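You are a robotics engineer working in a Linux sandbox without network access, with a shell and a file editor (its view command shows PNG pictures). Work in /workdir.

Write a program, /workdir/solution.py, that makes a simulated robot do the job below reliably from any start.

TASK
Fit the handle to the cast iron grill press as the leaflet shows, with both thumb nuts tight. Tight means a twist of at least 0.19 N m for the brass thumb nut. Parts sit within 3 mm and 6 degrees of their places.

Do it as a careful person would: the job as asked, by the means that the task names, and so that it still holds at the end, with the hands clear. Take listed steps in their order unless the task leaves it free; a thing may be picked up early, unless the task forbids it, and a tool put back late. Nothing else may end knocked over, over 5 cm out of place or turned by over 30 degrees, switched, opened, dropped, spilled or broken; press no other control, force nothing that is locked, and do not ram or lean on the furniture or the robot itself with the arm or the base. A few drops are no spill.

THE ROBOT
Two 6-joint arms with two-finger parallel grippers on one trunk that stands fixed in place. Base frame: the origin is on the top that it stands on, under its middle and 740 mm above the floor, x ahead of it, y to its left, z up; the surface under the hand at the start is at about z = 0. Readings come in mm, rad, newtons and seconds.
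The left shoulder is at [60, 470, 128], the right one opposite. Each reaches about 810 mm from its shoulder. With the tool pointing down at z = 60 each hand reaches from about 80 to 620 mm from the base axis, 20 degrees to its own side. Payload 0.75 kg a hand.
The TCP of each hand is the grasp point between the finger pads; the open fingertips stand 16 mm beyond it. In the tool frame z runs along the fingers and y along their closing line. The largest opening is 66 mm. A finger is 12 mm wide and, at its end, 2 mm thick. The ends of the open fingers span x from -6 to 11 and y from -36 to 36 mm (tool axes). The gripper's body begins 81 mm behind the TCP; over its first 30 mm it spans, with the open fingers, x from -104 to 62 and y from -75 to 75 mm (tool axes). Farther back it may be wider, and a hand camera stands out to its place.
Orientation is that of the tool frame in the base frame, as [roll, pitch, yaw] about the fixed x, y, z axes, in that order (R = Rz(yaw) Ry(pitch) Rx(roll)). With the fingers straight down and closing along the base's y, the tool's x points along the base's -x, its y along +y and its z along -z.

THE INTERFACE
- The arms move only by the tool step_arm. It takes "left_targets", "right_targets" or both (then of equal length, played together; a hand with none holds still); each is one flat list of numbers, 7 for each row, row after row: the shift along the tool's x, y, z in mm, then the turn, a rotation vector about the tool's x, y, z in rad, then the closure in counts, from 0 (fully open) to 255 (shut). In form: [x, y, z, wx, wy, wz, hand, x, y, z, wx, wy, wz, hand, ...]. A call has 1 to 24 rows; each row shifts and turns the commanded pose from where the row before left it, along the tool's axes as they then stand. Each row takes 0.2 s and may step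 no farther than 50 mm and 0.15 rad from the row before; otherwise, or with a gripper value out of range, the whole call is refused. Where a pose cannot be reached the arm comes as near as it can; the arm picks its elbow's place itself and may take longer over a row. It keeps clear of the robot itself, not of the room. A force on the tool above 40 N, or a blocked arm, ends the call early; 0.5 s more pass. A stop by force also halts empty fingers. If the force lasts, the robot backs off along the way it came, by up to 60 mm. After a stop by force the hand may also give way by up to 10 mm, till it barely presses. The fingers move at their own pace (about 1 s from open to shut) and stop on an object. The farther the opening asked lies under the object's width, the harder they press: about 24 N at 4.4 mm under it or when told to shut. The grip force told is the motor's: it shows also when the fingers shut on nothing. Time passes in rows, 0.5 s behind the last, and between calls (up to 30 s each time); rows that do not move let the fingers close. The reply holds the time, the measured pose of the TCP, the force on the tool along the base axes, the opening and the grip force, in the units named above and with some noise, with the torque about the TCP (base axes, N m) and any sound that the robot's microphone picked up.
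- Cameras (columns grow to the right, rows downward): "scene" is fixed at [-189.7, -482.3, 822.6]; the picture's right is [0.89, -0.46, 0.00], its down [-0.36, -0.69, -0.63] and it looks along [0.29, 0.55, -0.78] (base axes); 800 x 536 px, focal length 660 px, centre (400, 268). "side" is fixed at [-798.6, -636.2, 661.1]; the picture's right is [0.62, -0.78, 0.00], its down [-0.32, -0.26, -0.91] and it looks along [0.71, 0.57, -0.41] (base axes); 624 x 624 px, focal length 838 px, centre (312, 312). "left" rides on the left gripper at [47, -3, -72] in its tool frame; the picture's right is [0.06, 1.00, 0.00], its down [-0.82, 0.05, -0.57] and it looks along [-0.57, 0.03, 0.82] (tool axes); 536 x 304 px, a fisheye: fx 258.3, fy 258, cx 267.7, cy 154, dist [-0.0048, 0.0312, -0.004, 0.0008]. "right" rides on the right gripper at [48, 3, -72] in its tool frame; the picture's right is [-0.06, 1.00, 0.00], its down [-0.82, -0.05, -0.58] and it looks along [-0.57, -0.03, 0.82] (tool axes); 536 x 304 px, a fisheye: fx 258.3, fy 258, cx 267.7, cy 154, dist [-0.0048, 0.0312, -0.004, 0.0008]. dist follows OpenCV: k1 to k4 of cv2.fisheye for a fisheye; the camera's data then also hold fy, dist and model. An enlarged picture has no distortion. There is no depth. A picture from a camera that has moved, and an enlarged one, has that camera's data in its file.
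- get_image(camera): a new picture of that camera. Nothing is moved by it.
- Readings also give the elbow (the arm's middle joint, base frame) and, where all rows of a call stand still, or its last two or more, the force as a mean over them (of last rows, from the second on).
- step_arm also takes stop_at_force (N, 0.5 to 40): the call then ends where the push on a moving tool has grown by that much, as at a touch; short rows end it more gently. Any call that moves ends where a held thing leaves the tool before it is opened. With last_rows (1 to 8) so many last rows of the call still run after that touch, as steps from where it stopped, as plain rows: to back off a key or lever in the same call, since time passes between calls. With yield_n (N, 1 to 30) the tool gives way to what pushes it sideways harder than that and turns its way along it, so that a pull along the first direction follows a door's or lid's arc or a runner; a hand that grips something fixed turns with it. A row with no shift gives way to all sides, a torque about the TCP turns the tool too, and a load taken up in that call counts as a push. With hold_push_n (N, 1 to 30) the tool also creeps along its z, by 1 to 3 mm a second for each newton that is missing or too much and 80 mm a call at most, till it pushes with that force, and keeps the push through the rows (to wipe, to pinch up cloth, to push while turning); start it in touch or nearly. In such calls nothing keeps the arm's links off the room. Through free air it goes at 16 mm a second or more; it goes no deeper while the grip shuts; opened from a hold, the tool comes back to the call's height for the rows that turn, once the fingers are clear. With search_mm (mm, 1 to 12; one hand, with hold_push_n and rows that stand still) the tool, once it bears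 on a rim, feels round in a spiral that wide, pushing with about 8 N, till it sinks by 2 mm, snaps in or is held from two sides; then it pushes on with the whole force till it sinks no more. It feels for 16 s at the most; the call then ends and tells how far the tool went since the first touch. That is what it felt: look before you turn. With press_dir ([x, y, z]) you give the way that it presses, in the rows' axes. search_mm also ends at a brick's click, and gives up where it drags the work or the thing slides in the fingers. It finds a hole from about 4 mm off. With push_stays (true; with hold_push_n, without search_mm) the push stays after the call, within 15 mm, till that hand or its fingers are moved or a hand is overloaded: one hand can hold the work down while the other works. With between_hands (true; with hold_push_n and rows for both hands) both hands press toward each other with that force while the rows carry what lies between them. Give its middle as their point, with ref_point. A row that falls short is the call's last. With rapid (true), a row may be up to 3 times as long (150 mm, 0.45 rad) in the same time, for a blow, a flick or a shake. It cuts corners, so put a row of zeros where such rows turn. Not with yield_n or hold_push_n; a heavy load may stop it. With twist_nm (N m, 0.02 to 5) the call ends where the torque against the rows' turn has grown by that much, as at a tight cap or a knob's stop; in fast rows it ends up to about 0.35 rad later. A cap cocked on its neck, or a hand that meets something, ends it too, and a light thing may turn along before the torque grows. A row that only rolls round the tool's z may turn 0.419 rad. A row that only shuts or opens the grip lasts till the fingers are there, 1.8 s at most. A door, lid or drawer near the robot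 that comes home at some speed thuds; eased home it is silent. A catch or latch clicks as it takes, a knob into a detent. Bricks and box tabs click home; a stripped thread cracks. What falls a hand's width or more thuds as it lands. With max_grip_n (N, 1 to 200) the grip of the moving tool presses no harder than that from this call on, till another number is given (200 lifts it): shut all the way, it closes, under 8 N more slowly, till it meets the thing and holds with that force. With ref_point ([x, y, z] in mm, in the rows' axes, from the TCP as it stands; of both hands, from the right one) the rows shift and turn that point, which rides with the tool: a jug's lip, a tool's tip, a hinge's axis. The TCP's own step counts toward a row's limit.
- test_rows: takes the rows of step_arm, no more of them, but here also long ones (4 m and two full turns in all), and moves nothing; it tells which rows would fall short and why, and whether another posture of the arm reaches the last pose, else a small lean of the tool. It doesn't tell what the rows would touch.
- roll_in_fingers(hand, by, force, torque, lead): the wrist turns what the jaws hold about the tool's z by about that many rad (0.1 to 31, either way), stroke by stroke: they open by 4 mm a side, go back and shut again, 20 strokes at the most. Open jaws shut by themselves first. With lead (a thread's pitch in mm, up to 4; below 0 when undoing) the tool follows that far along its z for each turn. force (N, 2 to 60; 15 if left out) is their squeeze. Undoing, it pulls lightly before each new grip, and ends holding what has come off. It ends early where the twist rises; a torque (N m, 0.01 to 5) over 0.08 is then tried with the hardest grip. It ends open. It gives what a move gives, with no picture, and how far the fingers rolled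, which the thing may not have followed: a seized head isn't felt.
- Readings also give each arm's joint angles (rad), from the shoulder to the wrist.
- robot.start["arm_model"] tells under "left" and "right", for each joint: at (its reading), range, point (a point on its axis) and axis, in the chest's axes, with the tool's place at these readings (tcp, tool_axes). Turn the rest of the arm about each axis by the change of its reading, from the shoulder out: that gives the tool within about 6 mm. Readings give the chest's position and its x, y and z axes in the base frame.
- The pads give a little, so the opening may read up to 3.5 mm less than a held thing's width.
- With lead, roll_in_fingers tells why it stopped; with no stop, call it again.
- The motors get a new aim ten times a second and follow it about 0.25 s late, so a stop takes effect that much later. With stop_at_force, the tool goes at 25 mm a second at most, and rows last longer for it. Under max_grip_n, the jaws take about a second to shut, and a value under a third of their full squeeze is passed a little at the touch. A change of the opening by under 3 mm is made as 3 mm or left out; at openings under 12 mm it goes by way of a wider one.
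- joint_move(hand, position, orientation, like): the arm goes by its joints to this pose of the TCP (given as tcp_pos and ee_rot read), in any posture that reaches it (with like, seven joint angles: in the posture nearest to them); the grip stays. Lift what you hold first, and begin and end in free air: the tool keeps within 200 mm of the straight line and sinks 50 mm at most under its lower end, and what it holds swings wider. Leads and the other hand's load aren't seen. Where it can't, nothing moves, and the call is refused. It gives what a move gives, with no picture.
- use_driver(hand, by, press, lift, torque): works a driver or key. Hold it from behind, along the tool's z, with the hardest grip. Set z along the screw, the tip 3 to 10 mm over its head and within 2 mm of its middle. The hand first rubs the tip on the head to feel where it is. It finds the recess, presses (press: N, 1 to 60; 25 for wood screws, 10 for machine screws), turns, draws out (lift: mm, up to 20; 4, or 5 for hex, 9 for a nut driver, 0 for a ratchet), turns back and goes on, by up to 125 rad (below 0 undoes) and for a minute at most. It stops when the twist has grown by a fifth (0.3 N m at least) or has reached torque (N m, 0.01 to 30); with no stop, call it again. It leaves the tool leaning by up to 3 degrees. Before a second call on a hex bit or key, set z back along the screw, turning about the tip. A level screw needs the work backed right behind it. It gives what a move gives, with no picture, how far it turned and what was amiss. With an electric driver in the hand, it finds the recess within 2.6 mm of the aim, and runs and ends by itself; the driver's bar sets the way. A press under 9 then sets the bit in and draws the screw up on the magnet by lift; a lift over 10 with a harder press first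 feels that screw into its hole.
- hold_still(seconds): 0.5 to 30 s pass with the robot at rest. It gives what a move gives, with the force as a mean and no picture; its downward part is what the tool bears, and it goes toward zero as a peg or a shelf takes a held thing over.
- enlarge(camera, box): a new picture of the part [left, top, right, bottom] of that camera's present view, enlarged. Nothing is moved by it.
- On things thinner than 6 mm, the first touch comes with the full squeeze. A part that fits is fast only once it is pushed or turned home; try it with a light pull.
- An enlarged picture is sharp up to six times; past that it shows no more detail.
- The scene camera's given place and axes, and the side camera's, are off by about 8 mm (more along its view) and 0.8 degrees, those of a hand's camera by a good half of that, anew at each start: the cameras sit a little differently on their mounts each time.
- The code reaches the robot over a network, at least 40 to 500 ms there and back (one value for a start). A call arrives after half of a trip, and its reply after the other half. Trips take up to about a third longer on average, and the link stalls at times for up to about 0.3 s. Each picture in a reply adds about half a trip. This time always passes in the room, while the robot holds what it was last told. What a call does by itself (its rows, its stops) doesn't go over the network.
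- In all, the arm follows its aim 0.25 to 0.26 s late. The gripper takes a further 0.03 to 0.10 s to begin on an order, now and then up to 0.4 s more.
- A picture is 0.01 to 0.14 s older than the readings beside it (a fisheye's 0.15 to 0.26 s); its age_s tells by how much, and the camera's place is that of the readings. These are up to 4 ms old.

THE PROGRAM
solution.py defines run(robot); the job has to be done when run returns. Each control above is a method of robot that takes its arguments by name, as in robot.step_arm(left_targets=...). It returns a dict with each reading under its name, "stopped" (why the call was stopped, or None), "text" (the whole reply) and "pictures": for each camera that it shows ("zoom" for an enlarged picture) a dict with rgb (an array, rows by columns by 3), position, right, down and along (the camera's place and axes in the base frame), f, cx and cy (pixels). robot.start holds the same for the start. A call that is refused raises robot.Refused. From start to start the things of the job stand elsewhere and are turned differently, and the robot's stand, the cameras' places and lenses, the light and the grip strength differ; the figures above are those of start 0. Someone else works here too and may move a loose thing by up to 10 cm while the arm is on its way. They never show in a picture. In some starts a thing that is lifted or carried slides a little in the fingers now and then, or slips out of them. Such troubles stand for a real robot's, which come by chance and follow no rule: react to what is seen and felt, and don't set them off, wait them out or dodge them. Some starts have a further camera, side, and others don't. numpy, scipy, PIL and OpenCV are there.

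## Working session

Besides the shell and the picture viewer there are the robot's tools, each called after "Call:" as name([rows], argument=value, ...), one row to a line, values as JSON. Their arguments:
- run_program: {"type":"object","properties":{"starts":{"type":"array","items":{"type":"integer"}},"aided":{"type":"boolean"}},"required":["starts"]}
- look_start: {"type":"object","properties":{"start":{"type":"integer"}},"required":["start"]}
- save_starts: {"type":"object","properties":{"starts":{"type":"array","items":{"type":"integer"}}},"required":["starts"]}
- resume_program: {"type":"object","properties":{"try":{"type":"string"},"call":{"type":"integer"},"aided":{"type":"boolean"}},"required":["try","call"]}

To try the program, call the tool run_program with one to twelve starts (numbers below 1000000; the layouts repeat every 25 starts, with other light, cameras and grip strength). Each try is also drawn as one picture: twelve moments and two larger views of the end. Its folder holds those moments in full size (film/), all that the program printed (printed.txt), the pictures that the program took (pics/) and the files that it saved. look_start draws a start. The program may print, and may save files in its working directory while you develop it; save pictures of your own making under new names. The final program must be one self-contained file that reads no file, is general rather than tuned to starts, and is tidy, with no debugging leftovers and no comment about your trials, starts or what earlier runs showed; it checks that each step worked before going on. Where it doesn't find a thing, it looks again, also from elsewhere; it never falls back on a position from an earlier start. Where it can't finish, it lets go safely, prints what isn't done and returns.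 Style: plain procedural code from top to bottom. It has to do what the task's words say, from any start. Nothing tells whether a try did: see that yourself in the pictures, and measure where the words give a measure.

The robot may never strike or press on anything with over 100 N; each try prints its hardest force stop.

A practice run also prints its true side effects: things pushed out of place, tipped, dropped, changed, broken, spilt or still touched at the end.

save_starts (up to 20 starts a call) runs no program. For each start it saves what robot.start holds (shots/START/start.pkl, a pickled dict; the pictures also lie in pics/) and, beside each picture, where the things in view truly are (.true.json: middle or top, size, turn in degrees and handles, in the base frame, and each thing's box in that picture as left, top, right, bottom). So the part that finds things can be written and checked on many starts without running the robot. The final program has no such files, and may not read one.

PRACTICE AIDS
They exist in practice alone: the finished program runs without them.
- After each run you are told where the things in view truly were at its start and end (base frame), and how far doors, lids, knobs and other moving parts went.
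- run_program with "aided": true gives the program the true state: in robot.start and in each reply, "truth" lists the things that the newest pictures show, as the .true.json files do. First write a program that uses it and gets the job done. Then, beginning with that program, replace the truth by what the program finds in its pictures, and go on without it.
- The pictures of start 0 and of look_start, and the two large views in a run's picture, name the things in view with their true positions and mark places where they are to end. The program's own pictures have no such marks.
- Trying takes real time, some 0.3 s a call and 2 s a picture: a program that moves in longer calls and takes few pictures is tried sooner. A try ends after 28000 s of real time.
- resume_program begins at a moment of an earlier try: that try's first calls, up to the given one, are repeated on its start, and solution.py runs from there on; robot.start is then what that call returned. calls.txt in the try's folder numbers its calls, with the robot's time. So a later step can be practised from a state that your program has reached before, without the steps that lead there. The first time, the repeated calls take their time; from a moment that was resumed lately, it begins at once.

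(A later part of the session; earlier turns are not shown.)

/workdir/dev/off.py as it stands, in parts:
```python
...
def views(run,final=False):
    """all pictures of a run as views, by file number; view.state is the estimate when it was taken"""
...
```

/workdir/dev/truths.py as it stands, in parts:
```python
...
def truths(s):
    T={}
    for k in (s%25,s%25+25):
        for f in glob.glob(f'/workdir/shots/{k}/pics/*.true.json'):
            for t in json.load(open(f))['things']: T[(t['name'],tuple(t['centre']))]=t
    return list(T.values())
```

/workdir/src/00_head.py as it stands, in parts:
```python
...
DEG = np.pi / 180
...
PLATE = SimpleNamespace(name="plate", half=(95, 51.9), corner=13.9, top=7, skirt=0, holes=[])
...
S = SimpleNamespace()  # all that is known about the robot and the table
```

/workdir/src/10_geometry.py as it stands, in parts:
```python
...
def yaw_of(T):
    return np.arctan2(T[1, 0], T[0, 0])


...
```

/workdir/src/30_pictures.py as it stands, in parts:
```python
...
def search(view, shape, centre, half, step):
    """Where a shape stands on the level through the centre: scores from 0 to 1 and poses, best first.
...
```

```bash
cd /workdir && cat src/30_pictures.py
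```

```text
# ---------------------------------------------------------------- pictures

# One finger as its camera sees it, in the tool's frame, y from the pad outward.
FINGER_TIP = np.array([[12.3, 11.4, -4], [9.0, 0, 16.3], [-1.4, 0, 16.3], [-9.5, 2.05, -4]])
FINGER_SHADOW = np.array([[11, -1, 17.5], [-2, -1.5, 16.5], [-30, 6, -55], [-30, 20, -75], [15, 100, -62],
                          [21, 52, -36], [17, 25, -25], [15, 21, -20]])


def given_pose(picture):
    return from_axes(picture["position"], [picture["right"], picture["down"], picture["along"]])


def camera_on_tool(hand, state):
    error = state[SLOT[hand]][MOUNT]
    return pose(S.mount[hand][:3, 3] + error[:3], turn(error[3:]) @ S.mount[hand][:3, :3])


def camera_pose(view, state=None):
    if view.hand is None:
        return view.given
    state = S.state if state is None else state
    return true_pose(view.hand, view.q, state) @ camera_on_tool(view.hand, state)


def pixels(view, points):
    """Where points, given in the camera's own frame, show in the picture."""
    off = np.hypot(points[..., 0], points[..., 1])[..., None] + 1e-9
    if view.dist is None:
        size = off / np.maximum(points[..., 2:], 1e-3)
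    else:
        angle = np.minimum(np.arctan2(off, points[..., 2:]), 1.6)
        size = angle * np.polyval([*view.dist[::-1], 1], angle ** 2)
    return np.clip(points[..., :2] / off * size * view.focal + view.centre, -9999, 9999)


def project(view, points):
    return pixels(view, apply(inverse(camera_pose(view)), points))


def sample(image, uv):
    """The image's values at a grid of pixels; NaN outside it."""
    return cv2.remap(image, uv.astype(np.float32), None, cv2.INTER_LINEAR, borderValue=[np.nan] * 4)


def on_fingers(points, gap):
    """Points of one finger on both fingers."""
    return [(points + [0, gap / 2, 0]) * [1, side, 1] for side in (1, -1)]


def blank_out(view, corners):
    """Mark as unseen what lies behind a polygon given in the tool's frame."""
    border = np.linspace(corners, np.roll(corners, -1, 0), 8, axis=1).reshape(-1, 3)
    uv = pixels(view, apply(inverse(camera_on_tool(view.hand, S.state)), border))
    view.log[cv2.fillPoly(np.zeros(view.log.shape[:2], np.uint8), [uv.astype(np.int32)], 1) > 0] = np.nan


def make_view(picture, hand=None):
    view = SimpleNamespace(hand=hand, given=given_pose(picture), dist=picture.get("dist"),
                           focal=np.array([picture["f"], picture.get("fy", picture["f"])]),
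                           centre=np.array([picture["cx"], picture["cy"]]) - 0.5)
    view.whole = np.log(cv2.GaussianBlur(picture["rgb"].astype(np.float32), (0, 0), 0.8) + 15)
    view.log = view.whole.copy()
    if hand:
        view.q = solve_joints(hand, view.given @ inverse(S.mount[hand]), joints_now(hand), true=False)[0]
        view.gap = finger_gap(hand)
        for finger in on_fingers(FINGER_SHADOW, view.gap):
            blank_out(view, finger)
    return view


def take(camera):
    return make_view(call("get_image", camera=camera)["pictures"][camera], camera if camera in HANDS else None)


def take_close(hand, centre, radius):
    """An enlarged picture round a place, as far as the hand's camera sees it."""
    lens = S.lens[hand]
    seen = apply(inverse(tool_now(hand) @ camera_on_tool(hand, S.state)), centre)
    rows, columns = lens.log.shape[:2]
    half = int(np.clip(lens.focal[0] * np.arctan2(radius, np.linalg.norm(seen)), 45, rows / 2))
    u, v = np.clip(pixels(lens, seen), half, [columns - half, rows - half]).astype(int).tolist()
    reply = call("enlarge", camera=hand, box=[u - half, v - half, u + half, v + half])
    return make_view(reply["pictures"]["zoom"], hand)


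def find_edges(image, uv, normals, reach, least):
    """The offsets along the normals at which the image changes most steeply, and which of them count.

    In a grey image only a rise counts, in a coloured one any change.
    """
    steps = np.arange(-reach - 3, reach + 3.1, 0.5)
    profile = sample(image, uv[:, None] + normals[:, None] * steps[:, None])
    seen = np.isfinite(profile).reshape(len(uv), -1).all(1)
    linear = np.nan_to_num(np.exp(profile))
    slope, rise = linear[:, 6:-2] - linear[:, 2:-6], np.nan_to_num(profile[:, 8:] - profile[:, :-8])
    if image.ndim == 3:
        slope, rise = np.linalg.norm(slope, axis=2), np.linalg.norm(rise, axis=2) / np.sqrt(3)
    steps = steps[4:-4]
    peak = np.zeros(slope.shape, bool)
    peak[:, 1:-1] = (slope[:, 1:-1] >= slope[:, :-2]) & (slope[:, 1:-1] > slope[:, 2:])
    merit = np.minimum(rise, 5 * least) * (peak & (rise > least)) * np.exp(-(steps / reach) ** 2)
    k, i = np.clip(merit.argmax(1), 1, len(steps) - 2), np.arange(len(uv))
    a, b, c = slope[i, k - 1], slope[i, k], slope[i, k + 1]
    offsets = steps[k] + 0.25 * np.clip((a - c) / (a - 2 * b + c - 1e-9), -1, 1)
    return offsets, seen & (merit[i, k] > 0), seen


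def fit_edges(view, image, edges, place, belief, spread, guess, reaches, least, noise=1.0):
    """Fit a model's edges to the picture, from a guess of its numbers x.

    place(x) is the model's pose in the camera's frame; belief and spread are the mean and covariance
    of x beforehand. Tells x, its new spread, and the share and count of seen points that lie on an edge.
    """
    x, sigma = np.array(guess, float), np.sqrt(np.diag(spread))
    prior = np.linalg.inv(spread / np.outer(sigma, sigma))
    for reach in reaches:
        uv, along = pixels(view, apply(place(x), edges)).transpose(1, 0, 2)
        normals = unit(along - uv)[:, ::-1] * [-1, 1]
        offsets, found, seen = find_edges(image, uv, normals, reach, least)
        J = np.array([((pixels(view, apply(place(x + 1e-3 * d), edges[:, 0])) - uv) * normals).sum(1) / 1e-3
                      for d in np.diag(sigma)]).T
        step, width = np.zeros(len(x)), max(0.6 * noise, reach / 3)
        for softness in (3, 2, 1, 1, 1):
            weight = found / (1 + ((offsets - J @ step) / (width * softness)) ** 2) ** 2 / max(noise, width) ** 2
            information = J.T @ (J * weight[:, None]) + prior
            step = np.linalg.solve(information, J.T @ (weight * offsets) + prior @ ((belief - x) / sigma))
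        x = x + step * sigma
    count = (found & (np.abs(offsets - J @ step) < 1.2 * noise)).sum()
    change = (x - belief) / sigma
    return SimpleNamespace(x=x, spread=np.linalg.inv(information) * np.outer(sigma, sigma), count=count,
                           share=count / max(seen.sum(), 1), surprise=np.sqrt(change @ prior @ change))


def top_view(view, centre, half, step):
    """The picture laid onto a level square round the centre; rows run along x."""
    axis = np.arange(-half, half, step)
    grid = np.dstack([*np.meshgrid(axis, axis, indexing="ij"), np.zeros((len(axis),) * 2)]) + centre
    return sample(view.log, project(view, grid)), grid


def stamp(image, points, values, step):
    """At each pixel, the sum of the image's values at the points round it, each times its own value."""
    half = int(np.abs(points[:, :2]).max() / step) + 1
    kernel = np.zeros((2 * half + 1,) * 2, np.float32)
    np.add.at(kernel, tuple(np.round(points[:, :2] / step).astype(int).T + half), values)
    return cv2.filter2D(image, -1, kernel, borderType=cv2.BORDER_CONSTANT)


def search(view, shape, centre, half, step):
    """Where a shape stands on the level through the centre: scores from 0 to 1 and poses, best first.

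    Its edges have to run along edges of the picture, and its holes, or the plate as a whole, to be dark.
    """
    image, grid = top_view(view, centre + UP * shape.top, half, step)
    dx, dy = (np.nan_to_num(ndimage.gaussian_filter(image, (1, 1, 0), order, truncate=2.5))
              for order in ((1, 0, 0), (0, 1, 0)))
    power = (dx ** 2 + dy ** 2).sum(2) + 3 * 0.015 ** 2
    straight, slanted = (dx ** 2 - dy ** 2).sum(2) / power, 2 * (dx * dy).sum(2) / power
    seen = np.isfinite(image[..., 0]).astype(np.float32)
    grey = np.nan_to_num(image.mean(2))
    points, normals = outline(shape.half, shape.corner, step)
    dark, light = points - 8 * normals, points + 6 * normals
    if shape.holes:
        ring = outline((1, 1), 1, step / HOLE)[0]
        dark, light, holes = (np.vstack([ring * r + [x, 0, 0] for x in shape.holes]) for r in (1.6, 5.6, HOLE - 0.2))
        weights = np.r_[np.full(len(points), 0.6 / len(points)), np.full(len(holes), 0.4 / len(holes))]
        points, normals = np.vstack([points, holes]), np.vstack([normals] + [ring] * len(shape.holes))
    else:
        weights = np.full(len(points), 1 / len(points))
    turns = 1 if shape.corner == shape.half[0] else int(np.pi * max(shape.half) / step / 1.5)
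    best, yaws = np.zeros_like(grey), np.zeros_like(grey)
    for yaw in np.arange(turns) * np.pi / turns:
        R = turn(UP * yaw).T
        angles = 2 * (np.arctan2(normals[:, 1], normals[:, 0]) + yaw)
        score = (stamp(straight, points @ R, weights * np.cos(angles), step)
                 + stamp(slanted, points @ R, weights * np.sin(angles), step))
        if shape.name != "tray":
            outer, inner = (stamp(grey, p @ R, 1, step) / (stamp(seen, p @ R, 1, step) + 0.01) for p in (light, dark))
            score *= np.clip((outer - inner) / (0.3 if shape.holes else 0.8), 0, 1)
        yaws[score > best] = yaw
        best = np.maximum(best, score)
    peaks = np.argwhere((best == ndimage.maximum_filter(best, int(20 / step))) & (best > 0.1))
    found = [(best[i, j], flat_pose(*grid[i, j, :2], yaws[i, j], centre[2])) for i, j in peaks]
    return sorted(found, key=lambda item: -item[0])
```

```bash
cd /workdir && cat src/40_table.py
```

```text
# ---------------------------------------------------------------- what is in the way

def plate_pose():
    return flat_pose(*S.state[PLACE])


def seat(stud, z, plate=None):
    """The pose at a height on a stud (1 or -1, along the plate's x), or midway between the two (0)."""
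    return (plate_pose() if plate is None else plate) @ pose([stud * HANDLE.holes[1], 0, z])


def block(T, half, low, high):
    return inverse(T @ pose(UP * (low + high) / 2)), np.r_[half, (high - low) / 2]


def surroundings():
    """The robot's mast, the leaflet and the trays, as blocks."""
    blocks = [block(np.eye(4), (48, 48), 0, 100), block(pose([-40, 0, 0]), (65, 30), 0, 600)]
    foot = S.leaflet
    if foot is None:
        corners = apply(plate_pose(), outline(PLATE.half, PLATE.corner, 10)[0])
        foot = pose([corners[:, 0].max() + 20, 0, 0])
    blocks.append(block(foot @ pose(rotation=turn([0, -LEAFLET_SLOPE, 0])), (310, 420), -150, 0))
    for hand, T in S.trays.items():
        half = np.array(TRAYS[hand].half)
        blocks.append(block(T, half, 0, TRAY_FLOOR))
        for axis, side in product((0, 1), (1, -1)):
            along = np.arange(3) == axis
            wall = T @ pose(along * side * (half[axis] - TRAY_WALL / 2))
            blocks.append(block(wall, np.where(along[:2], TRAY_WALL / 2, half), 0, TRAYS[hand].top))
    return blocks


def obstacles(but=None):
    """All that the gripper must keep clear of."""
    blocks = surroundings() + [block(np.eye(4), (2000, 2000), -100, 0), block(plate_pose(), PLATE.half, 0, PLATE.top)]
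    blocks += [block(seat(stud, 0), (3, 3), 0, STUD_TOP) for stud in (1, -1)]
    return blocks + [block(part.pose, part.shape.half, 0, part.shape.top) for part in S.loose if part is not but]


def distances(points, blocks):
    """From each point to the nearest block; below zero inside one."""
    beyond = np.array([np.abs(apply(into, points)) - half for into, half in blocks])
    return (np.linalg.norm(np.maximum(beyond, 0), axis=2) + np.minimum(beyond.max(2), 0)).min(0)


def clearance(tool, gap, blocks):
    """The room round the gripper at this pose, beyond what is owed to errors."""
    finger = np.array([[x, y, 16 - back] for back in (0, 5, 11, 20, 32, 46, 60, 76)
                       for x in (-1.5 - 0.4 * back, 3.5, 9 + 0.17 * back) for y in (0, 2 + 0.47 * back)])
    body = list(product(np.linspace(-104, 62, 9), np.linspace(-75, 75, 7), (-81, -111)))
    wrist = list(product((-55, 55), (-55, 55), (-170, -240)))
    points = np.vstack(on_fingers(finger, gap) + [body, wrist])
    return (distances(apply(tool, points), blocks) - np.minimum(1 + 0.07 * (16 - points[:, 2]), 10)).min()


def viewpoint(hand, centre, yaw, lean, distance, ahead=20 * DEG):
    """The free pose nearest to the wished one from which the camera sees a place, that far ahead of the tool's z."""
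    blocks, camera = obstacles(), camera_on_tool(hand, S.state)[:3, 3]
    changes = product((0, 25, -25, 50, -50, 90, -90), (0, 8, -8, 16, -16, 28, -28), (0, 12, -12), (0, 30, 70))
    for swing, tip, aside, back in sorted(changes, key=lambda c: np.linalg.norm(np.divide(c, (3, 1, 1, 3)))):
        R = pointing(yaw + swing * DEG, lean + tip * DEG)
        sight = unit(np.array([-np.tan(ahead), np.tan(aside * DEG), 1]))
        tool = pose(centre - R @ (sight * (distance + back) + camera), R)
        if waist_margin(hand, tool) > 3 and clearance(tool, OPEN, blocks) > 15 and reachable(hand, tool):
            return tool
    return None


def go_to_look(hand, centre, yaw, lean, distance):
    tool = viewpoint(hand, centre, yaw, lean, distance)
    if tool is not None:
        travel(hand, tool)
    return tool is not None


# ---------------------------------------------------------------- calibration, plate and leaflet

def begin(robot):
    S.robot, S.reply = robot, robot.start
    S.chest = UP * robot.start["chest position"][2]
    S.state = np.zeros(41)
    S.spread = np.diag(np.r_[CALIBRATION_SPREAD, CALIBRATION_SPREAD, 1, 1, 1] ** 2)
    S.arm, S.command, S.grip, S.lag, S.mount, S.lens, S.last_look = ({} for _ in range(7))
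    for hand in HANDS:
        model = robot.start["arm_model"][hand]
        pick = {key: np.array(model[key], float)[JOINTS] for key in ("axis", "point", "at", "range")}
        S.arm[hand] = SimpleNamespace(axes=unit(pick["axis"]), points=pick["point"], rest=pick["at"],
                                      limits=pick["range"], tool=from_axes(model["tcp"], model["tool_axes"]))
        S.command[hand] = forward(hand, pick["at"])[0]
        S.mount[hand] = inverse(S.command[hand]) @ given_pose(robot.start["pictures"][hand])
        S.lens[hand] = make_view(robot.start["pictures"][hand])
        S.grip[hand], S.lag[hand], S.last_look[hand] = 0, JOINT_LAG.copy(), pick["at"]
    S.leaflet, S.trays, S.loose = None, {}, []


def forget(which, spread):
    """Drop what is known of some numbers of the state, but for this spread."""
    S.spread[which], S.spread[:, which] = 0, 0
    S.spread[which, which] = np.diag(np.square(spread))


def spot_plate(view):
    """The plate's x, y and yaw as they seem in a picture, the yaw nearest to the known one; or None."""
    found = search(view, PLATE, np.array([200, 0, 0]), 300, 3)
    if not found or found[0][0] < 0.35:
        return None
    T, known = found[0][1], S.state[PLACE][2]
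    return np.r_[T[:2, 3], known + (yaw_of(T) - known + np.pi / 2) % np.pi - np.pi / 2]


def fit_plate(view, place, reaches):
    """Update the calibration and the plate's place from its outline, first taken to be at this place."""
    hand, guess = view.hand, np.r_[S.state[:PLACE.start], place]
    offsets = np.arange(len(guess))[SLOT[hand]][OFFSET]
    S.spread[offsets, offsets] += 0.002 ** 2 * np.abs(view.q - S.last_look[hand]).sum()
    S.last_look[hand] = view.q

    def in_camera(x):
        return inverse(camera_pose(view, x)) @ flat_pose(*x[PLACE])

    points, normals = outline(PLATE.half, PLATE.corner, 4)
    near = ((inverse(in_camera(guess))[:3, 3] - points) * normals).sum(1) > 0
    edges = rim(points, normals, np.where(near, 0, PLATE.top))
    fit = fit_edges(view, view.log.mean(2), edges, in_camera, S.state, S.spread, guess, reaches, 0.25)
    good = fit.share > 0.6 and fit.count > 30 and fit.surprise < 6
    note("plate", hand, good, round(fit.share, 2), fit.count, round(fit.surprise, 1), fit.x[SLOT[hand]][:6] / DEG, fit.x[SLOT[hand]][6:9], fit.x[38:40], round(fit.x[40] / DEG, 2), np.sqrt(np.diag(fit.spread))[38:40])
    if good:
        S.state, S.spread = fit.x, fit.spread
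    return good


def fit_fingers(hand):
    """Update the camera's place on the tool from the outline of the fingertips."""
    view = take_close(hand, apply(tool_now(hand), [0, 0, 10]), 45)
    edges = []
    for side, tip in zip((1, -1), on_fingers(FINGER_TIP, view.gap)):
        edges += [line(a + 0.1 * (b - a), b + 0.1 * (a - b), 8) for a, b in zip(tip[::side], tip[::side][1:])]
    fit = fit_edges(view, view.whole.mean(2), np.vstack(edges), lambda x: inverse(camera_on_tool(hand, x)),
                    S.state, S.spread, S.state, (20, 12, 6, 3), 0.25, noise=2.5)
    note("fingers", hand, round(fit.share, 2), fit.count, round(fit.surprise, 1), S.state[SLOT[hand]][6:9], fit.x[SLOT[hand]][6:9])
    if fit.share > 0.7 and fit.surprise < 6:
        S.state, S.spread = fit.x, fit.spread


def calibrate(hand):
    """Look at the plate from all round. Tells the pictures, or None if they don't agree."""
    S.state[SLOT[hand]] = 0
    forget(SLOT[hand], CALIBRATION_SPREAD)
    views = []
    for yaw, lean, distance in ((20, 25, 290), (-40, 5, 250), (-90, 0, 240), (60, 35, 250), (115, 20, 230),
                                (170, -10, 260), (5, 10, 220)):
        if not go_to_look(hand, plate_pose()[:3, 3], SIDE[hand] * yaw * DEG, lean * DEG, distance):
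            continue
        view = take(hand)
        place = spot_plate(view) if len(views) < 3 else S.state[PLACE]
        if place is not None and fit_plate(view, place, (12, 8, 5, 3, 2, 2)):
            views.append(view)
    return views if len(views) >= 6 else None


def find_leaflet(views):
    """The foot of the sloping plane ahead of the plate on which the pictures agree."""
    across, up = np.meshgrid(np.arange(-170, 170, 4.0), np.arange(10, 150, 4.0))
    sheet = np.dstack([up * np.cos(LEAFLET_SLOPE), across, up * np.sin(LEAFLET_SLOPE)])
    greys = [view.log.mean(2) for view in views]
    prints = [np.clip(cv2.GaussianBlur(g, (0, 0), 1.5) - cv2.GaussianBlur(g, (0, 0), 4), -0.1, 0.1) for g in greys]
    cameras = [inverse(camera_pose(view)) for view in views]

    def agreement(foot):
        seen = np.nan_to_num([sample(image, pixels(view, apply(camera @ flat_pose(*foot), sheet)))
                              for view, image, camera in zip(views, prints, cameras)])
        return (seen.sum(0) ** 2 - (seen ** 2).sum(0)).sum()

    x, y = S.state[PLACE][:2]
    x, y, yaw = max(product(x + np.arange(50, 260, 5), [y], np.arange(-21, 22, 3) * DEG), key=agreement)
    return flat_pose(*max(product(x + np.arange(-4, 5), [y], yaw + np.arange(-2, 3) * DEG), key=agreement))
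```

```bash
cd /workdir && cat dev/mk.sh dev/log.py dev/e7.py dev/mock.py dev/off.py dev/mont.py dev/truths.py
```

```text
#!/bin/bash
# usage: mk.sh experiment.py  -> solution.py with logging
cd /workdir; cat src/[0-9]*.py dev/log.py "$@" > solution.py; python3 -m py_compile solution.py && date


# ---------------------------------------------------------------- development only
import pickle, time
np.set_printoptions(precision=2,suppress=True,linewidth=170)
LOG=[]; NOTES=open('notes.txt','w')
def note(*a): print('[%d %.0fs]'%(len(LOG),S.reply['time_s']),*a,file=NOTES,flush=True)
import faulthandler
WATCH=open('watchdog.txt','w')
_call=call
T0=time.time(); LIMIT=1500
faulthandler.dump_traceback_later(200,exit=True,file=WATCH)
def call(name,**k):
    if time.time()-T0>LIMIT or len(LOG)>2500:
        save(); raise SystemError('watchdog: too long')
    faulthandler.dump_traceback_later(300,exit=True,file=WATCH)
    r=_call(name,**k)
    LOG.append(dict(n=len(LOG)+1,name=name,args=k,cmd={h:S.command[h].copy() for h in HANDS},state=S.state.copy(),r={a:b for a,b in r.items() if a!='pictures'},last={a:b for a,b in S.reply.items() if a not in('pictures','truth')}))
    if 'truth' in r: S.truth=r['truth']
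    extra=[l for l in r['text'].split('\n') if l and not l.startswith(('time_s','left_','right_','chest')) and 'joints allow' not in l and l!='taken' and 'times; it has' not in l and name!='test_rows']
    if extra or r['stopped']: note('   <%s>'%name,extra,r['stopped'])
    return r
def save():
    pickle.dump(dict(log=LOG,start={a:b for a,b in S.robot.start.items() if a!='pictures'},mount=S.mount,state=S.state),open('log.pkl','wb'))
def truth(name,things=None):
    return [t for t in (things or S.robot.start['truth']) if name in t['name'] and 'tray' not in t['name']]
def run(robot):
    begin(robot)
    for h in HANDS: park(h)
    S.state[PLACE]=spot_plate(take('scene')); forget(PLACE,[20,20,.1])
    for h in HANDS:
        sg=SIDE[h]
        vs=calibrate(h)
        if vs is None: note('CALIB FAILED'); park(h); continue
        S.leaflet=find_leaflet(vs); t=truth('leaflet')
        if t: t=t[0]; a=(t['yaw']+90)*DEG; note('leaflet',S.leaflet[:2,3],round(yaw_of(S.leaflet)/DEG),'truth',round(t['centre'][0]-96.5/np.cos(a)-np.tan(a)*(S.leaflet[1,3]-t['centre'][1])),t['yaw']+90,'plate shift',S.state[38:40]-truth('plate')[0]['centre'][:2] if truth('plate') else '')
        for stud,yaw,lean in ((1,0,0),(-1,90,20)):
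            c=seat(stud,STUD_TOP)[:3,3]
            if go_to_look(h,c,sg*yaw*DEG,lean*DEG,150): take_close(h,c,25)
        for k,(x,y) in enumerate(((120,210),(200,140),(40,270))):
            c=np.array([x,sg*y,0.])
            if go_to_look(h,c,0,20*DEG,330):
                take_close(h,c,400)
                if k==0: fit_fingers(h)
            else: note('no viewpoint',k)
        park(h)
    save()
"""A stand-in robot with ideal motion and stale pictures: catches crashes and endless loops before a real try."""
import sys,pickle,json,glob,os,numpy as np
from scipy.spatial.transform import Rotation as Rot
os.makedirs('/tmp/mock',exist_ok=True); os.chdir('/tmp/mock')
G={}; exec(compile(open('/workdir/solution.py').read(),'solution.py','exec'),G)
sys.path.insert(0,'/workdir/dev'); from truths import truths
class Robot:
    class Refused(Exception): pass
    def __init__(s,n):
        s.start=pickle.load(open(f'/workdir/shots/{n}/start.pkl','rb')); s.start['truth']=truths(n); s.r={k:v for k,v in s.start.items() if k!='pictures'}; s.n=0
        s.T={h:G['pose'](s.start[h+'_tcp_pos'],Rot.from_euler('xyz',s.start[h+'_ee_rot']).as_matrix()) for h in G['HANDS']}
    def out(s,**k):
        s.n+=1; r=dict(s.r,text='',stopped=None,pictures={},**k); return r
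    def step_arm(s,**k):
        for h in G['HANDS']:
            rows=np.reshape(k.get(h+'_targets',[]),(-1,7)); assert len(rows)<=24
            for row in rows:
                assert np.linalg.norm(row[:3])<=50 and (np.linalg.norm(row[3:6])<=0.15 or (abs(row[3:5]).max()<1e-9 and abs(row[5])<=.419)) and 0<=row[6]<=255,row
                s.T[h]=s.T[h]@G['pose'](row[:3],G['turn'](row[3:6])); s.r[h+'_finger_gap']=66*(1-row[6]/255)
                q=np.array(s.r[h+'_joint angles'])[G['JOINTS']]; q,e=G['solve_joints'](h,s.T[h],q,true=False)
                if e>1 or q[0]>1.338 or abs(q[5])>3.05: print('mock: out of reach',h,q.round(2),round(e,1))
                s.r[h+'_joint angles']=list(np.insert(q,2,0))
            if len(rows):
                T=G['forward'](h,q-G['JOINT_LAG'].mean(0))[0]; s.r[h+'_tcp_pos']=list(T[:3,3]); s.r[h+'_ee_rot']=list(Rot.from_matrix(T[:3,:3]).as_euler('xyz'))
        return s.out()
    def pic(s,c):
        p=dict(s.start['pictures'][c])
        if c in s.T: T=s.T[c]@G['S'].mount[c]; p.update(position=T[:3,3],right=T[:3,0],down=T[:3,1],along=T[:3,2])
        return p
    def get_image(s,camera): return dict(text='',stopped=None,pictures={camera:s.pic(camera)},truth=s.start['truth'])
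    def enlarge(s,camera,box): return dict(text='',stopped=None,pictures={'zoom':s.pic(camera)},truth=s.start['truth'])
    def joint_move(s,hand,position,orientation,like):
        s.T[hand]=G['pose'](position,Rot.from_euler('xyz',orientation).as_matrix()); return s.step_arm(**{hand+'_targets':[0]*6+[255*(1-min(66,s.r[hand+'_finger_gap'])/66)]})
    def __getattr__(s,name): return lambda **k:s.out()
import types
_fit=G['fit_edges']
def fit(*a,**k):
    f=_fit(*a,**k); return types.SimpleNamespace(x=np.array(a[4],float),spread=np.array(a[5]),share=1,count=99,surprise=0)
G['fit_edges']=fit
_spot=G['spot_plate']
G['spot_plate']=lambda v:_spot(v) if v.hand is None else G['S'].state[38:].copy()
r=Robot(int(sys.argv[1])); G['run'](r); print('mock ran to its end after',r.n,'moves')
import glob,pickle,json,sys,types,os
import numpy as np
from PIL import Image
for f in sorted(glob.glob('/workdir/src/[0-9]*.py')): exec(compile(open(f).read(),f,'exec'))
from mont import mont
from truths import truths
np.set_printoptions(precision=2,suppress=True,linewidth=170)
def note(*a): print(*a)
def offline(s):
    begin(types.SimpleNamespace(start=pickle.load(open(f'/workdir/shots/{s}/start.pkl','rb')) if isinstance(s,int) else s))
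def loadpic(f):
    c=json.load(open(f.replace('.png','.json'))); c['rgb']=np.array(Image.open(f).convert('RGB')); return c
def views(run,final=False):
    """all pictures of a run as views, by file number; view.state is the estimate when it was taken"""
    L=pickle.load(open(f'/workdir/runs/{run}/log.pkl','rb')); st=dict(L['start'])
    st['pictures']={c:loadpic(f'/workdir/runs/{run}/pics/000_{c}.png') for c in ('left','right','scene')}; offline(st); out={}
    ents=[e for e in L['log'] if e['name'] in('enlarge','get_image')]; files=sorted((f for f in glob.glob(f'/workdir/runs/{run}/pics/*.png') if '/000_' not in f),key=lambda f:int(os.path.basename(f).split('_')[0]))
    for e,f in zip(ents,files):
        S.state=L['state'] if final else e['state']
        S.reply=e['last']; h=e['args']['camera']; p=loadpic(f); v=make_view(p,h if h in HANDS else None); v.rgb=p['rgb']; v.state=e['state']; v.file=f; v.e=e; out[int(os.path.basename(f).split('_')[0])]=v
    S.state=L['state']; S.L=L
    return out
def draw(v,T,edges,im=None,c=(0,255,0)):
    im=v.rgb.copy() if im is None else im
    for p in pixels(v,apply(T,edges[:,0])): cv2.circle(im,(int(p[0]*16),int(p[1]*16)),10,c,-1,cv2.LINE_AA,4)
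    return im
def masked(v):
    im=v.rgb.copy(); m=np.isnan(v.log[...,0]); im[m]=im[m]//2+np.array([0,0,100],np.uint8); return im
import sys,glob
from PIL import Image,ImageDraw
def mont(files,cols=3,scale=1,out='/tmp/a.png'):
    ims=[Image.open(f).convert('RGB') if isinstance(f,str) else Image.fromarray(f) for f in files]
    w=int(max(i.size[0] for i in ims)*scale);h=int(max(i.size[1] for i in ims)*scale)
    W=Image.new('RGB',(w*min(cols,len(ims)),h*((len(ims)+cols-1)//cols)))
    for k,i in enumerate(ims):
        i=i.resize((int(i.size[0]*scale),int(i.size[1]*scale)),Image.LANCZOS)
        if isinstance(files[k],str): ImageDraw.Draw(i).text((3,3),files[k].split('/')[-1],fill=(0,255,0))
        W.paste(i,((k%cols)*w,(k//cols)*h))
    W.save(out)
if __name__=='__main__':
    mont(sys.argv[3:],int(sys.argv[1]),float(sys.argv[2]))
import json,glob,numpy as np
def truths(s):
    T={}
    for k in (s%25,s%25+25):
        for f in glob.glob(f'/workdir/shots/{k}/pics/*.true.json'):
            for t in json.load(open(f))['things']: T[(t['name'],tuple(t['centre']))]=t
    return list(T.values())
```

```bash
cd /workdir && ls runs | tail -30 && cat runs/013_start114/notes.txt 2>/dev/null || ls runs/013*; ls runs/013_start101/pics | head -80
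```

```text
003_start19
004_start0
005_start0
006_start0
007_start0
008_start17
008_start42
009_start17
010_start16
010_start17
011_start16
011_start17
012_start0
012_start16
012_start17
013_start101
013_start104
013_start107
013_start108
013_start110
013_start111
013_start112
013_start114
013_start119
013_start121
013_start122
013_start124
[14 25s] plate left True 0.96 79 1.9 [-0.43  0.74  0.6  -3.82 -1.38  0.78] [-1.81  0.19  3.42] [187.07 -34.92] 60.75 [14.63  9.02]
[18 37s] plate left True 1.0 112 1.2 [-0.26  0.71  0.21 -3.56 -0.02  2.51] [-2.9   0.75  6.77] [185.44 -33.77] 62.56 [13.37  6.58]
[21 42s] plate left True 1.0 101 0.2 [-0.26  0.62  0.29 -3.56 -0.05  2.61] [-2.98  0.55  7.  ] [185.28 -33.69] 62.66 [12.96  5.22]
[25 55s] plate left True 0.99 122 0.5 [-0.26  0.57  0.16 -3.56 -0.1   2.44] [-3.25  0.19  7.9 ] [185.85 -34.5 ] 62.4 [12.79  4.25]
[29 64s] plate left True 1.0 101 0.2 [-0.25  0.57  0.18 -3.62 -0.1   2.43] [-3.13  0.23  8.09] [185.97 -34.58] 62.4 [12.78  4.08]
[29 64s] CALIB FAILED
[34 75s] plate right True 1.0 122 0.8 [-0.08  0.23 -0.12 -0.6  -0.7   1.31] [ 0.31  1.12 -0.51] [179.68 -36.56] 61.72 [7.08 2.92]
[37 81s] plate right True 0.98 98 0.9 [ 0.49  0.11 -0.17 -0.97 -1.02  1.97] [-0.72 -1.14 -0.78] [177.67 -37.52] 61.52 [5.73 2.51]
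[40 86s] plate right True 0.99 109 0.7 [ 0.57  0.26 -0.18 -1.01 -0.96  2.06] [-0.35 -1.6  -1.02] [177.09 -37.78] 61.47 [5.54 2.37]
[44 97s] plate right True 1.0 115 0.6 [ 0.7   0.25 -0.15 -1.07 -0.84  2.38] [-0.67 -1.11 -0.17] [176.19 -37.82] 61.22 [5.   2.22]
[50 117s] plate right True 0.99 108 0.5 [ 0.67  0.18 -0.17 -1.1  -0.98  2.48] [-0.74 -0.98 -0.15] [176.02 -37.79] 61.15 [4.94 2.13]
[53 122s] plate right True 0.92 107 0.7 [ 0.48  0.15 -0.15 -0.97 -0.96  2.21] [-0.44 -0.9  -0.21] [176.11 -37.98] 61.3 [4.58 1.96]
[57 131s] plate right True 1.0 104 0.5 [ 0.55  0.19 -0.16 -0.89 -0.94  2.16] [-0.35 -0.85 -0.46] [176.19 -37.99] 61.32 [4.56 1.93]
[57 131s] leaflet [294.19 -37.99] -1 truth 294 -1.0 plate shift [1.19 2.01]
[68 147s] fingers right 0.85 39 0.9 [-0.35 -0.85 -0.46] [ 0.17 -0.58 -1.54]
000_left.json
000_left.png
000_right.json
000_right.png
000_scene.json
000_scene.png
000_side.json
000_side.png
006_scene.json
006_scene.png
010_left.json
010_left.png
014_left.json
014_left.png
018_left.json
018_left.png
023_left.json
023_left.png
027_left.json
027_left.png
032_left.json
032_left.png
038_left.json
038_left.png
043_zoom.json
043_zoom.png
047_zoom.json
047_zoom.png
051_zoom.json
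051_zoom.png
052_zoom.json
052_zoom.png
055_zoom.json
055_zoom.png
059_zoom.json
059_zoom.png
065_right.json
065_right.png
070_right.json
070_right.png
074_right.json
074_right.png
079_right.json
079_right.png
087_right.json
087_right.png
090_right.json
090_right.png
095_right.json
095_right.png
100_zoom.json
100_zoom.png
104_zoom.json
104_zoom.png
107_zoom.json
107_zoom.png
108_zoom.json
108_zoom.png
112_zoom.json
112_zoom.png
115_zoom.json
115_zoom.png
```

View /workdir/start0/pics/000_scene.png

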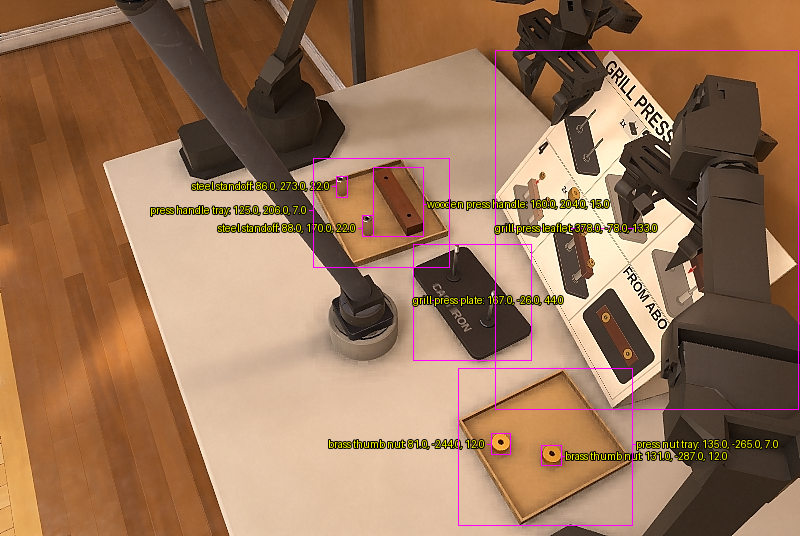

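```bash
cd /workdir && head -32 runs/013_start114/calls.txt | cut -c1-150; ls runs/013_start114/pics/*.png | head -20; cd dev; python3 mont.py 3 0.8 ../runs/013_start114/pics/0{06,0[7-9],1?,2?}_*.png 2>&1 | tail -1
```

```text
1 0.9 s joint_move
2 4.7 s step_arm
3 5.7 s joint_move
4 8.2 s step_arm
5 8.5 s get_image
6 11.0 s joint_move
7 15.4 s step_arm
8 15.6 s get_image
9 17.7 s joint_move
10 20.5 s step_arm
11 20.7 s get_image
12 22.8 s joint_move
13 25.4 s step_arm
14 25.6 s get_image
15 28.3 s joint_move
16 33.9 s step_arm
17 36.7 s step_arm
18 36.9 s get_image
19 39.6 s joint_move
20 42.4 s step_arm
21 42.6 s get_image
22 45.5 s joint_move
23 51.3 s step_arm
24 55.2 s step_arm
25 55.5 s get_image
26 56.8 s joint_move
27 62.4 s step_arm
28 64.2 s step_arm
29 64.4 s get_image
30 65.8 s joint_move
31 70.2 s step_arm
32 71.2 s joint_move
runs/013_start114/pics/000_left.png
runs/013_start114/pics/000_right.png
runs/013_start114/pics/000_scene.png
runs/013_start114/pics/000_side.png
runs/013_start114/pics/006_scene.png
runs/013_start114/pics/010_left.png
runs/013_start114/pics/014_left.png
runs/013_start114/pics/017_left.png
runs/013_start114/pics/023_left.png
runs/013_start114/pics/027_left.png
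runs/013_start114/pics/033_left.png
runs/013_start114/pics/039_left.png
runs/013_start114/pics/045_right.png
runs/013_start114/pics/050_right.png
runs/013_start114/pics/054_right.png
runs/013_start114/pics/059_right.png
runs/013_start114/pics/068_right.png
runs/013_start114/pics/071_right.png
runs/013_start114/pics/077_right.png
runs/013_start114/pics/081_zoom.png
FileNotFoundError: [Errno 2] No such file or directory: '../runs/013_start114/pics/00[7-9]_*.png'
```

```bash
cd /workdir/dev; python3 mont.py 3 0.8 ../runs/013_start114/pics/0{06,10,14,17,23,27}_*.png
```

```text
(no output)
```

View /tmp/a.png

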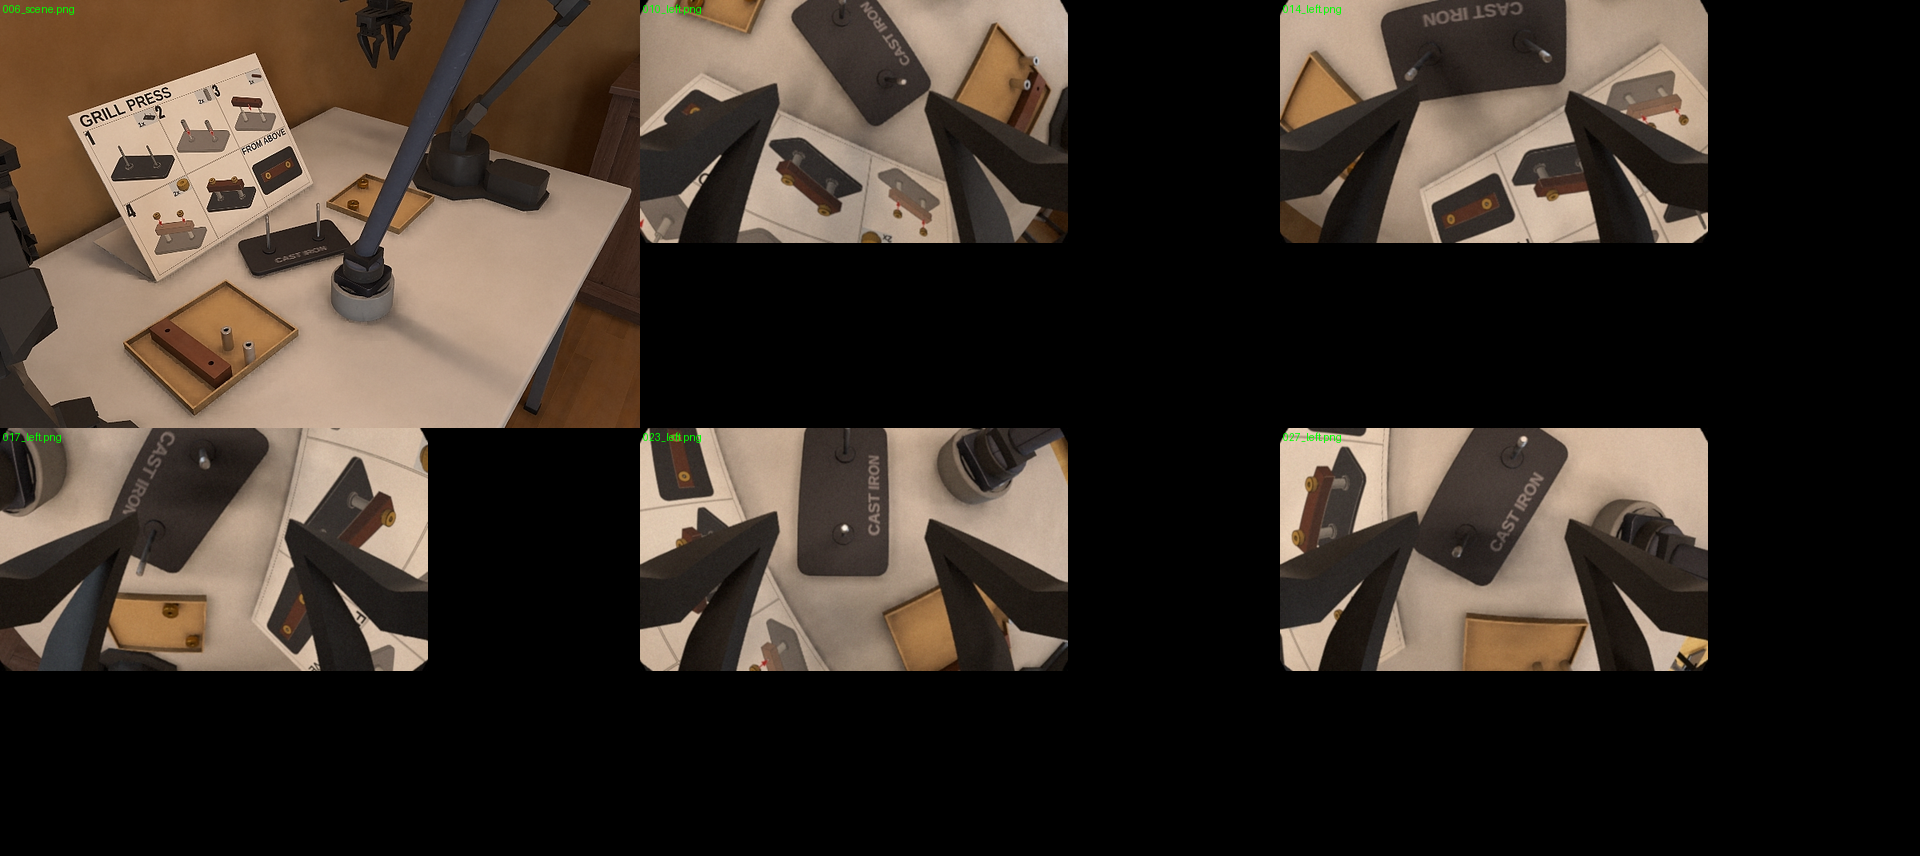

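```bash
cd /workdir/dev; cat > c1.py <<'E'
from off import *
V=views('013_start114')
for k in (10,14,17):
    v=V[k]; S.state=v.state; print(k,v.state[38:],[(round(s,2),T[:2,3].round(),round(yaw_of(T)/DEG)) for s,T in search(v,PLATE,np.array([200,0,0]),300,3)[:3]])
print([ (t['centre'],t['yaw']) for t in truths(114) if 'plate' in t['name']])
E
timeout 100 python3 c1.py; python3 mont.py 4 0.6 ../runs/013_start101/pics/*zoom.png
```

```text
10 [194.   -54.     1.09] [(np.float32(0.35), array([164., -45.]), 60), (np.float32(0.33), array([113., 159.]), 172), (np.float32(0.28), array([ 80., 207.]), 79)]
14 [194.   -54.     1.09] [(np.float32(0.3), array([155., -51.]), 57), (np.float32(0.3), array([  56., -297.]), 90), (np.float32(0.28), array([  98., -258.]), 0)]
17 [194.   -54.     1.09] [(np.float32(0.43), array([149., -57.]), 60), (np.float32(0.31), array([161., -36.]), 60), (np.float32(0.3), array([416., -63.]), 153)]
[([175.0, -40.0, 44.0], -119.0)]
```

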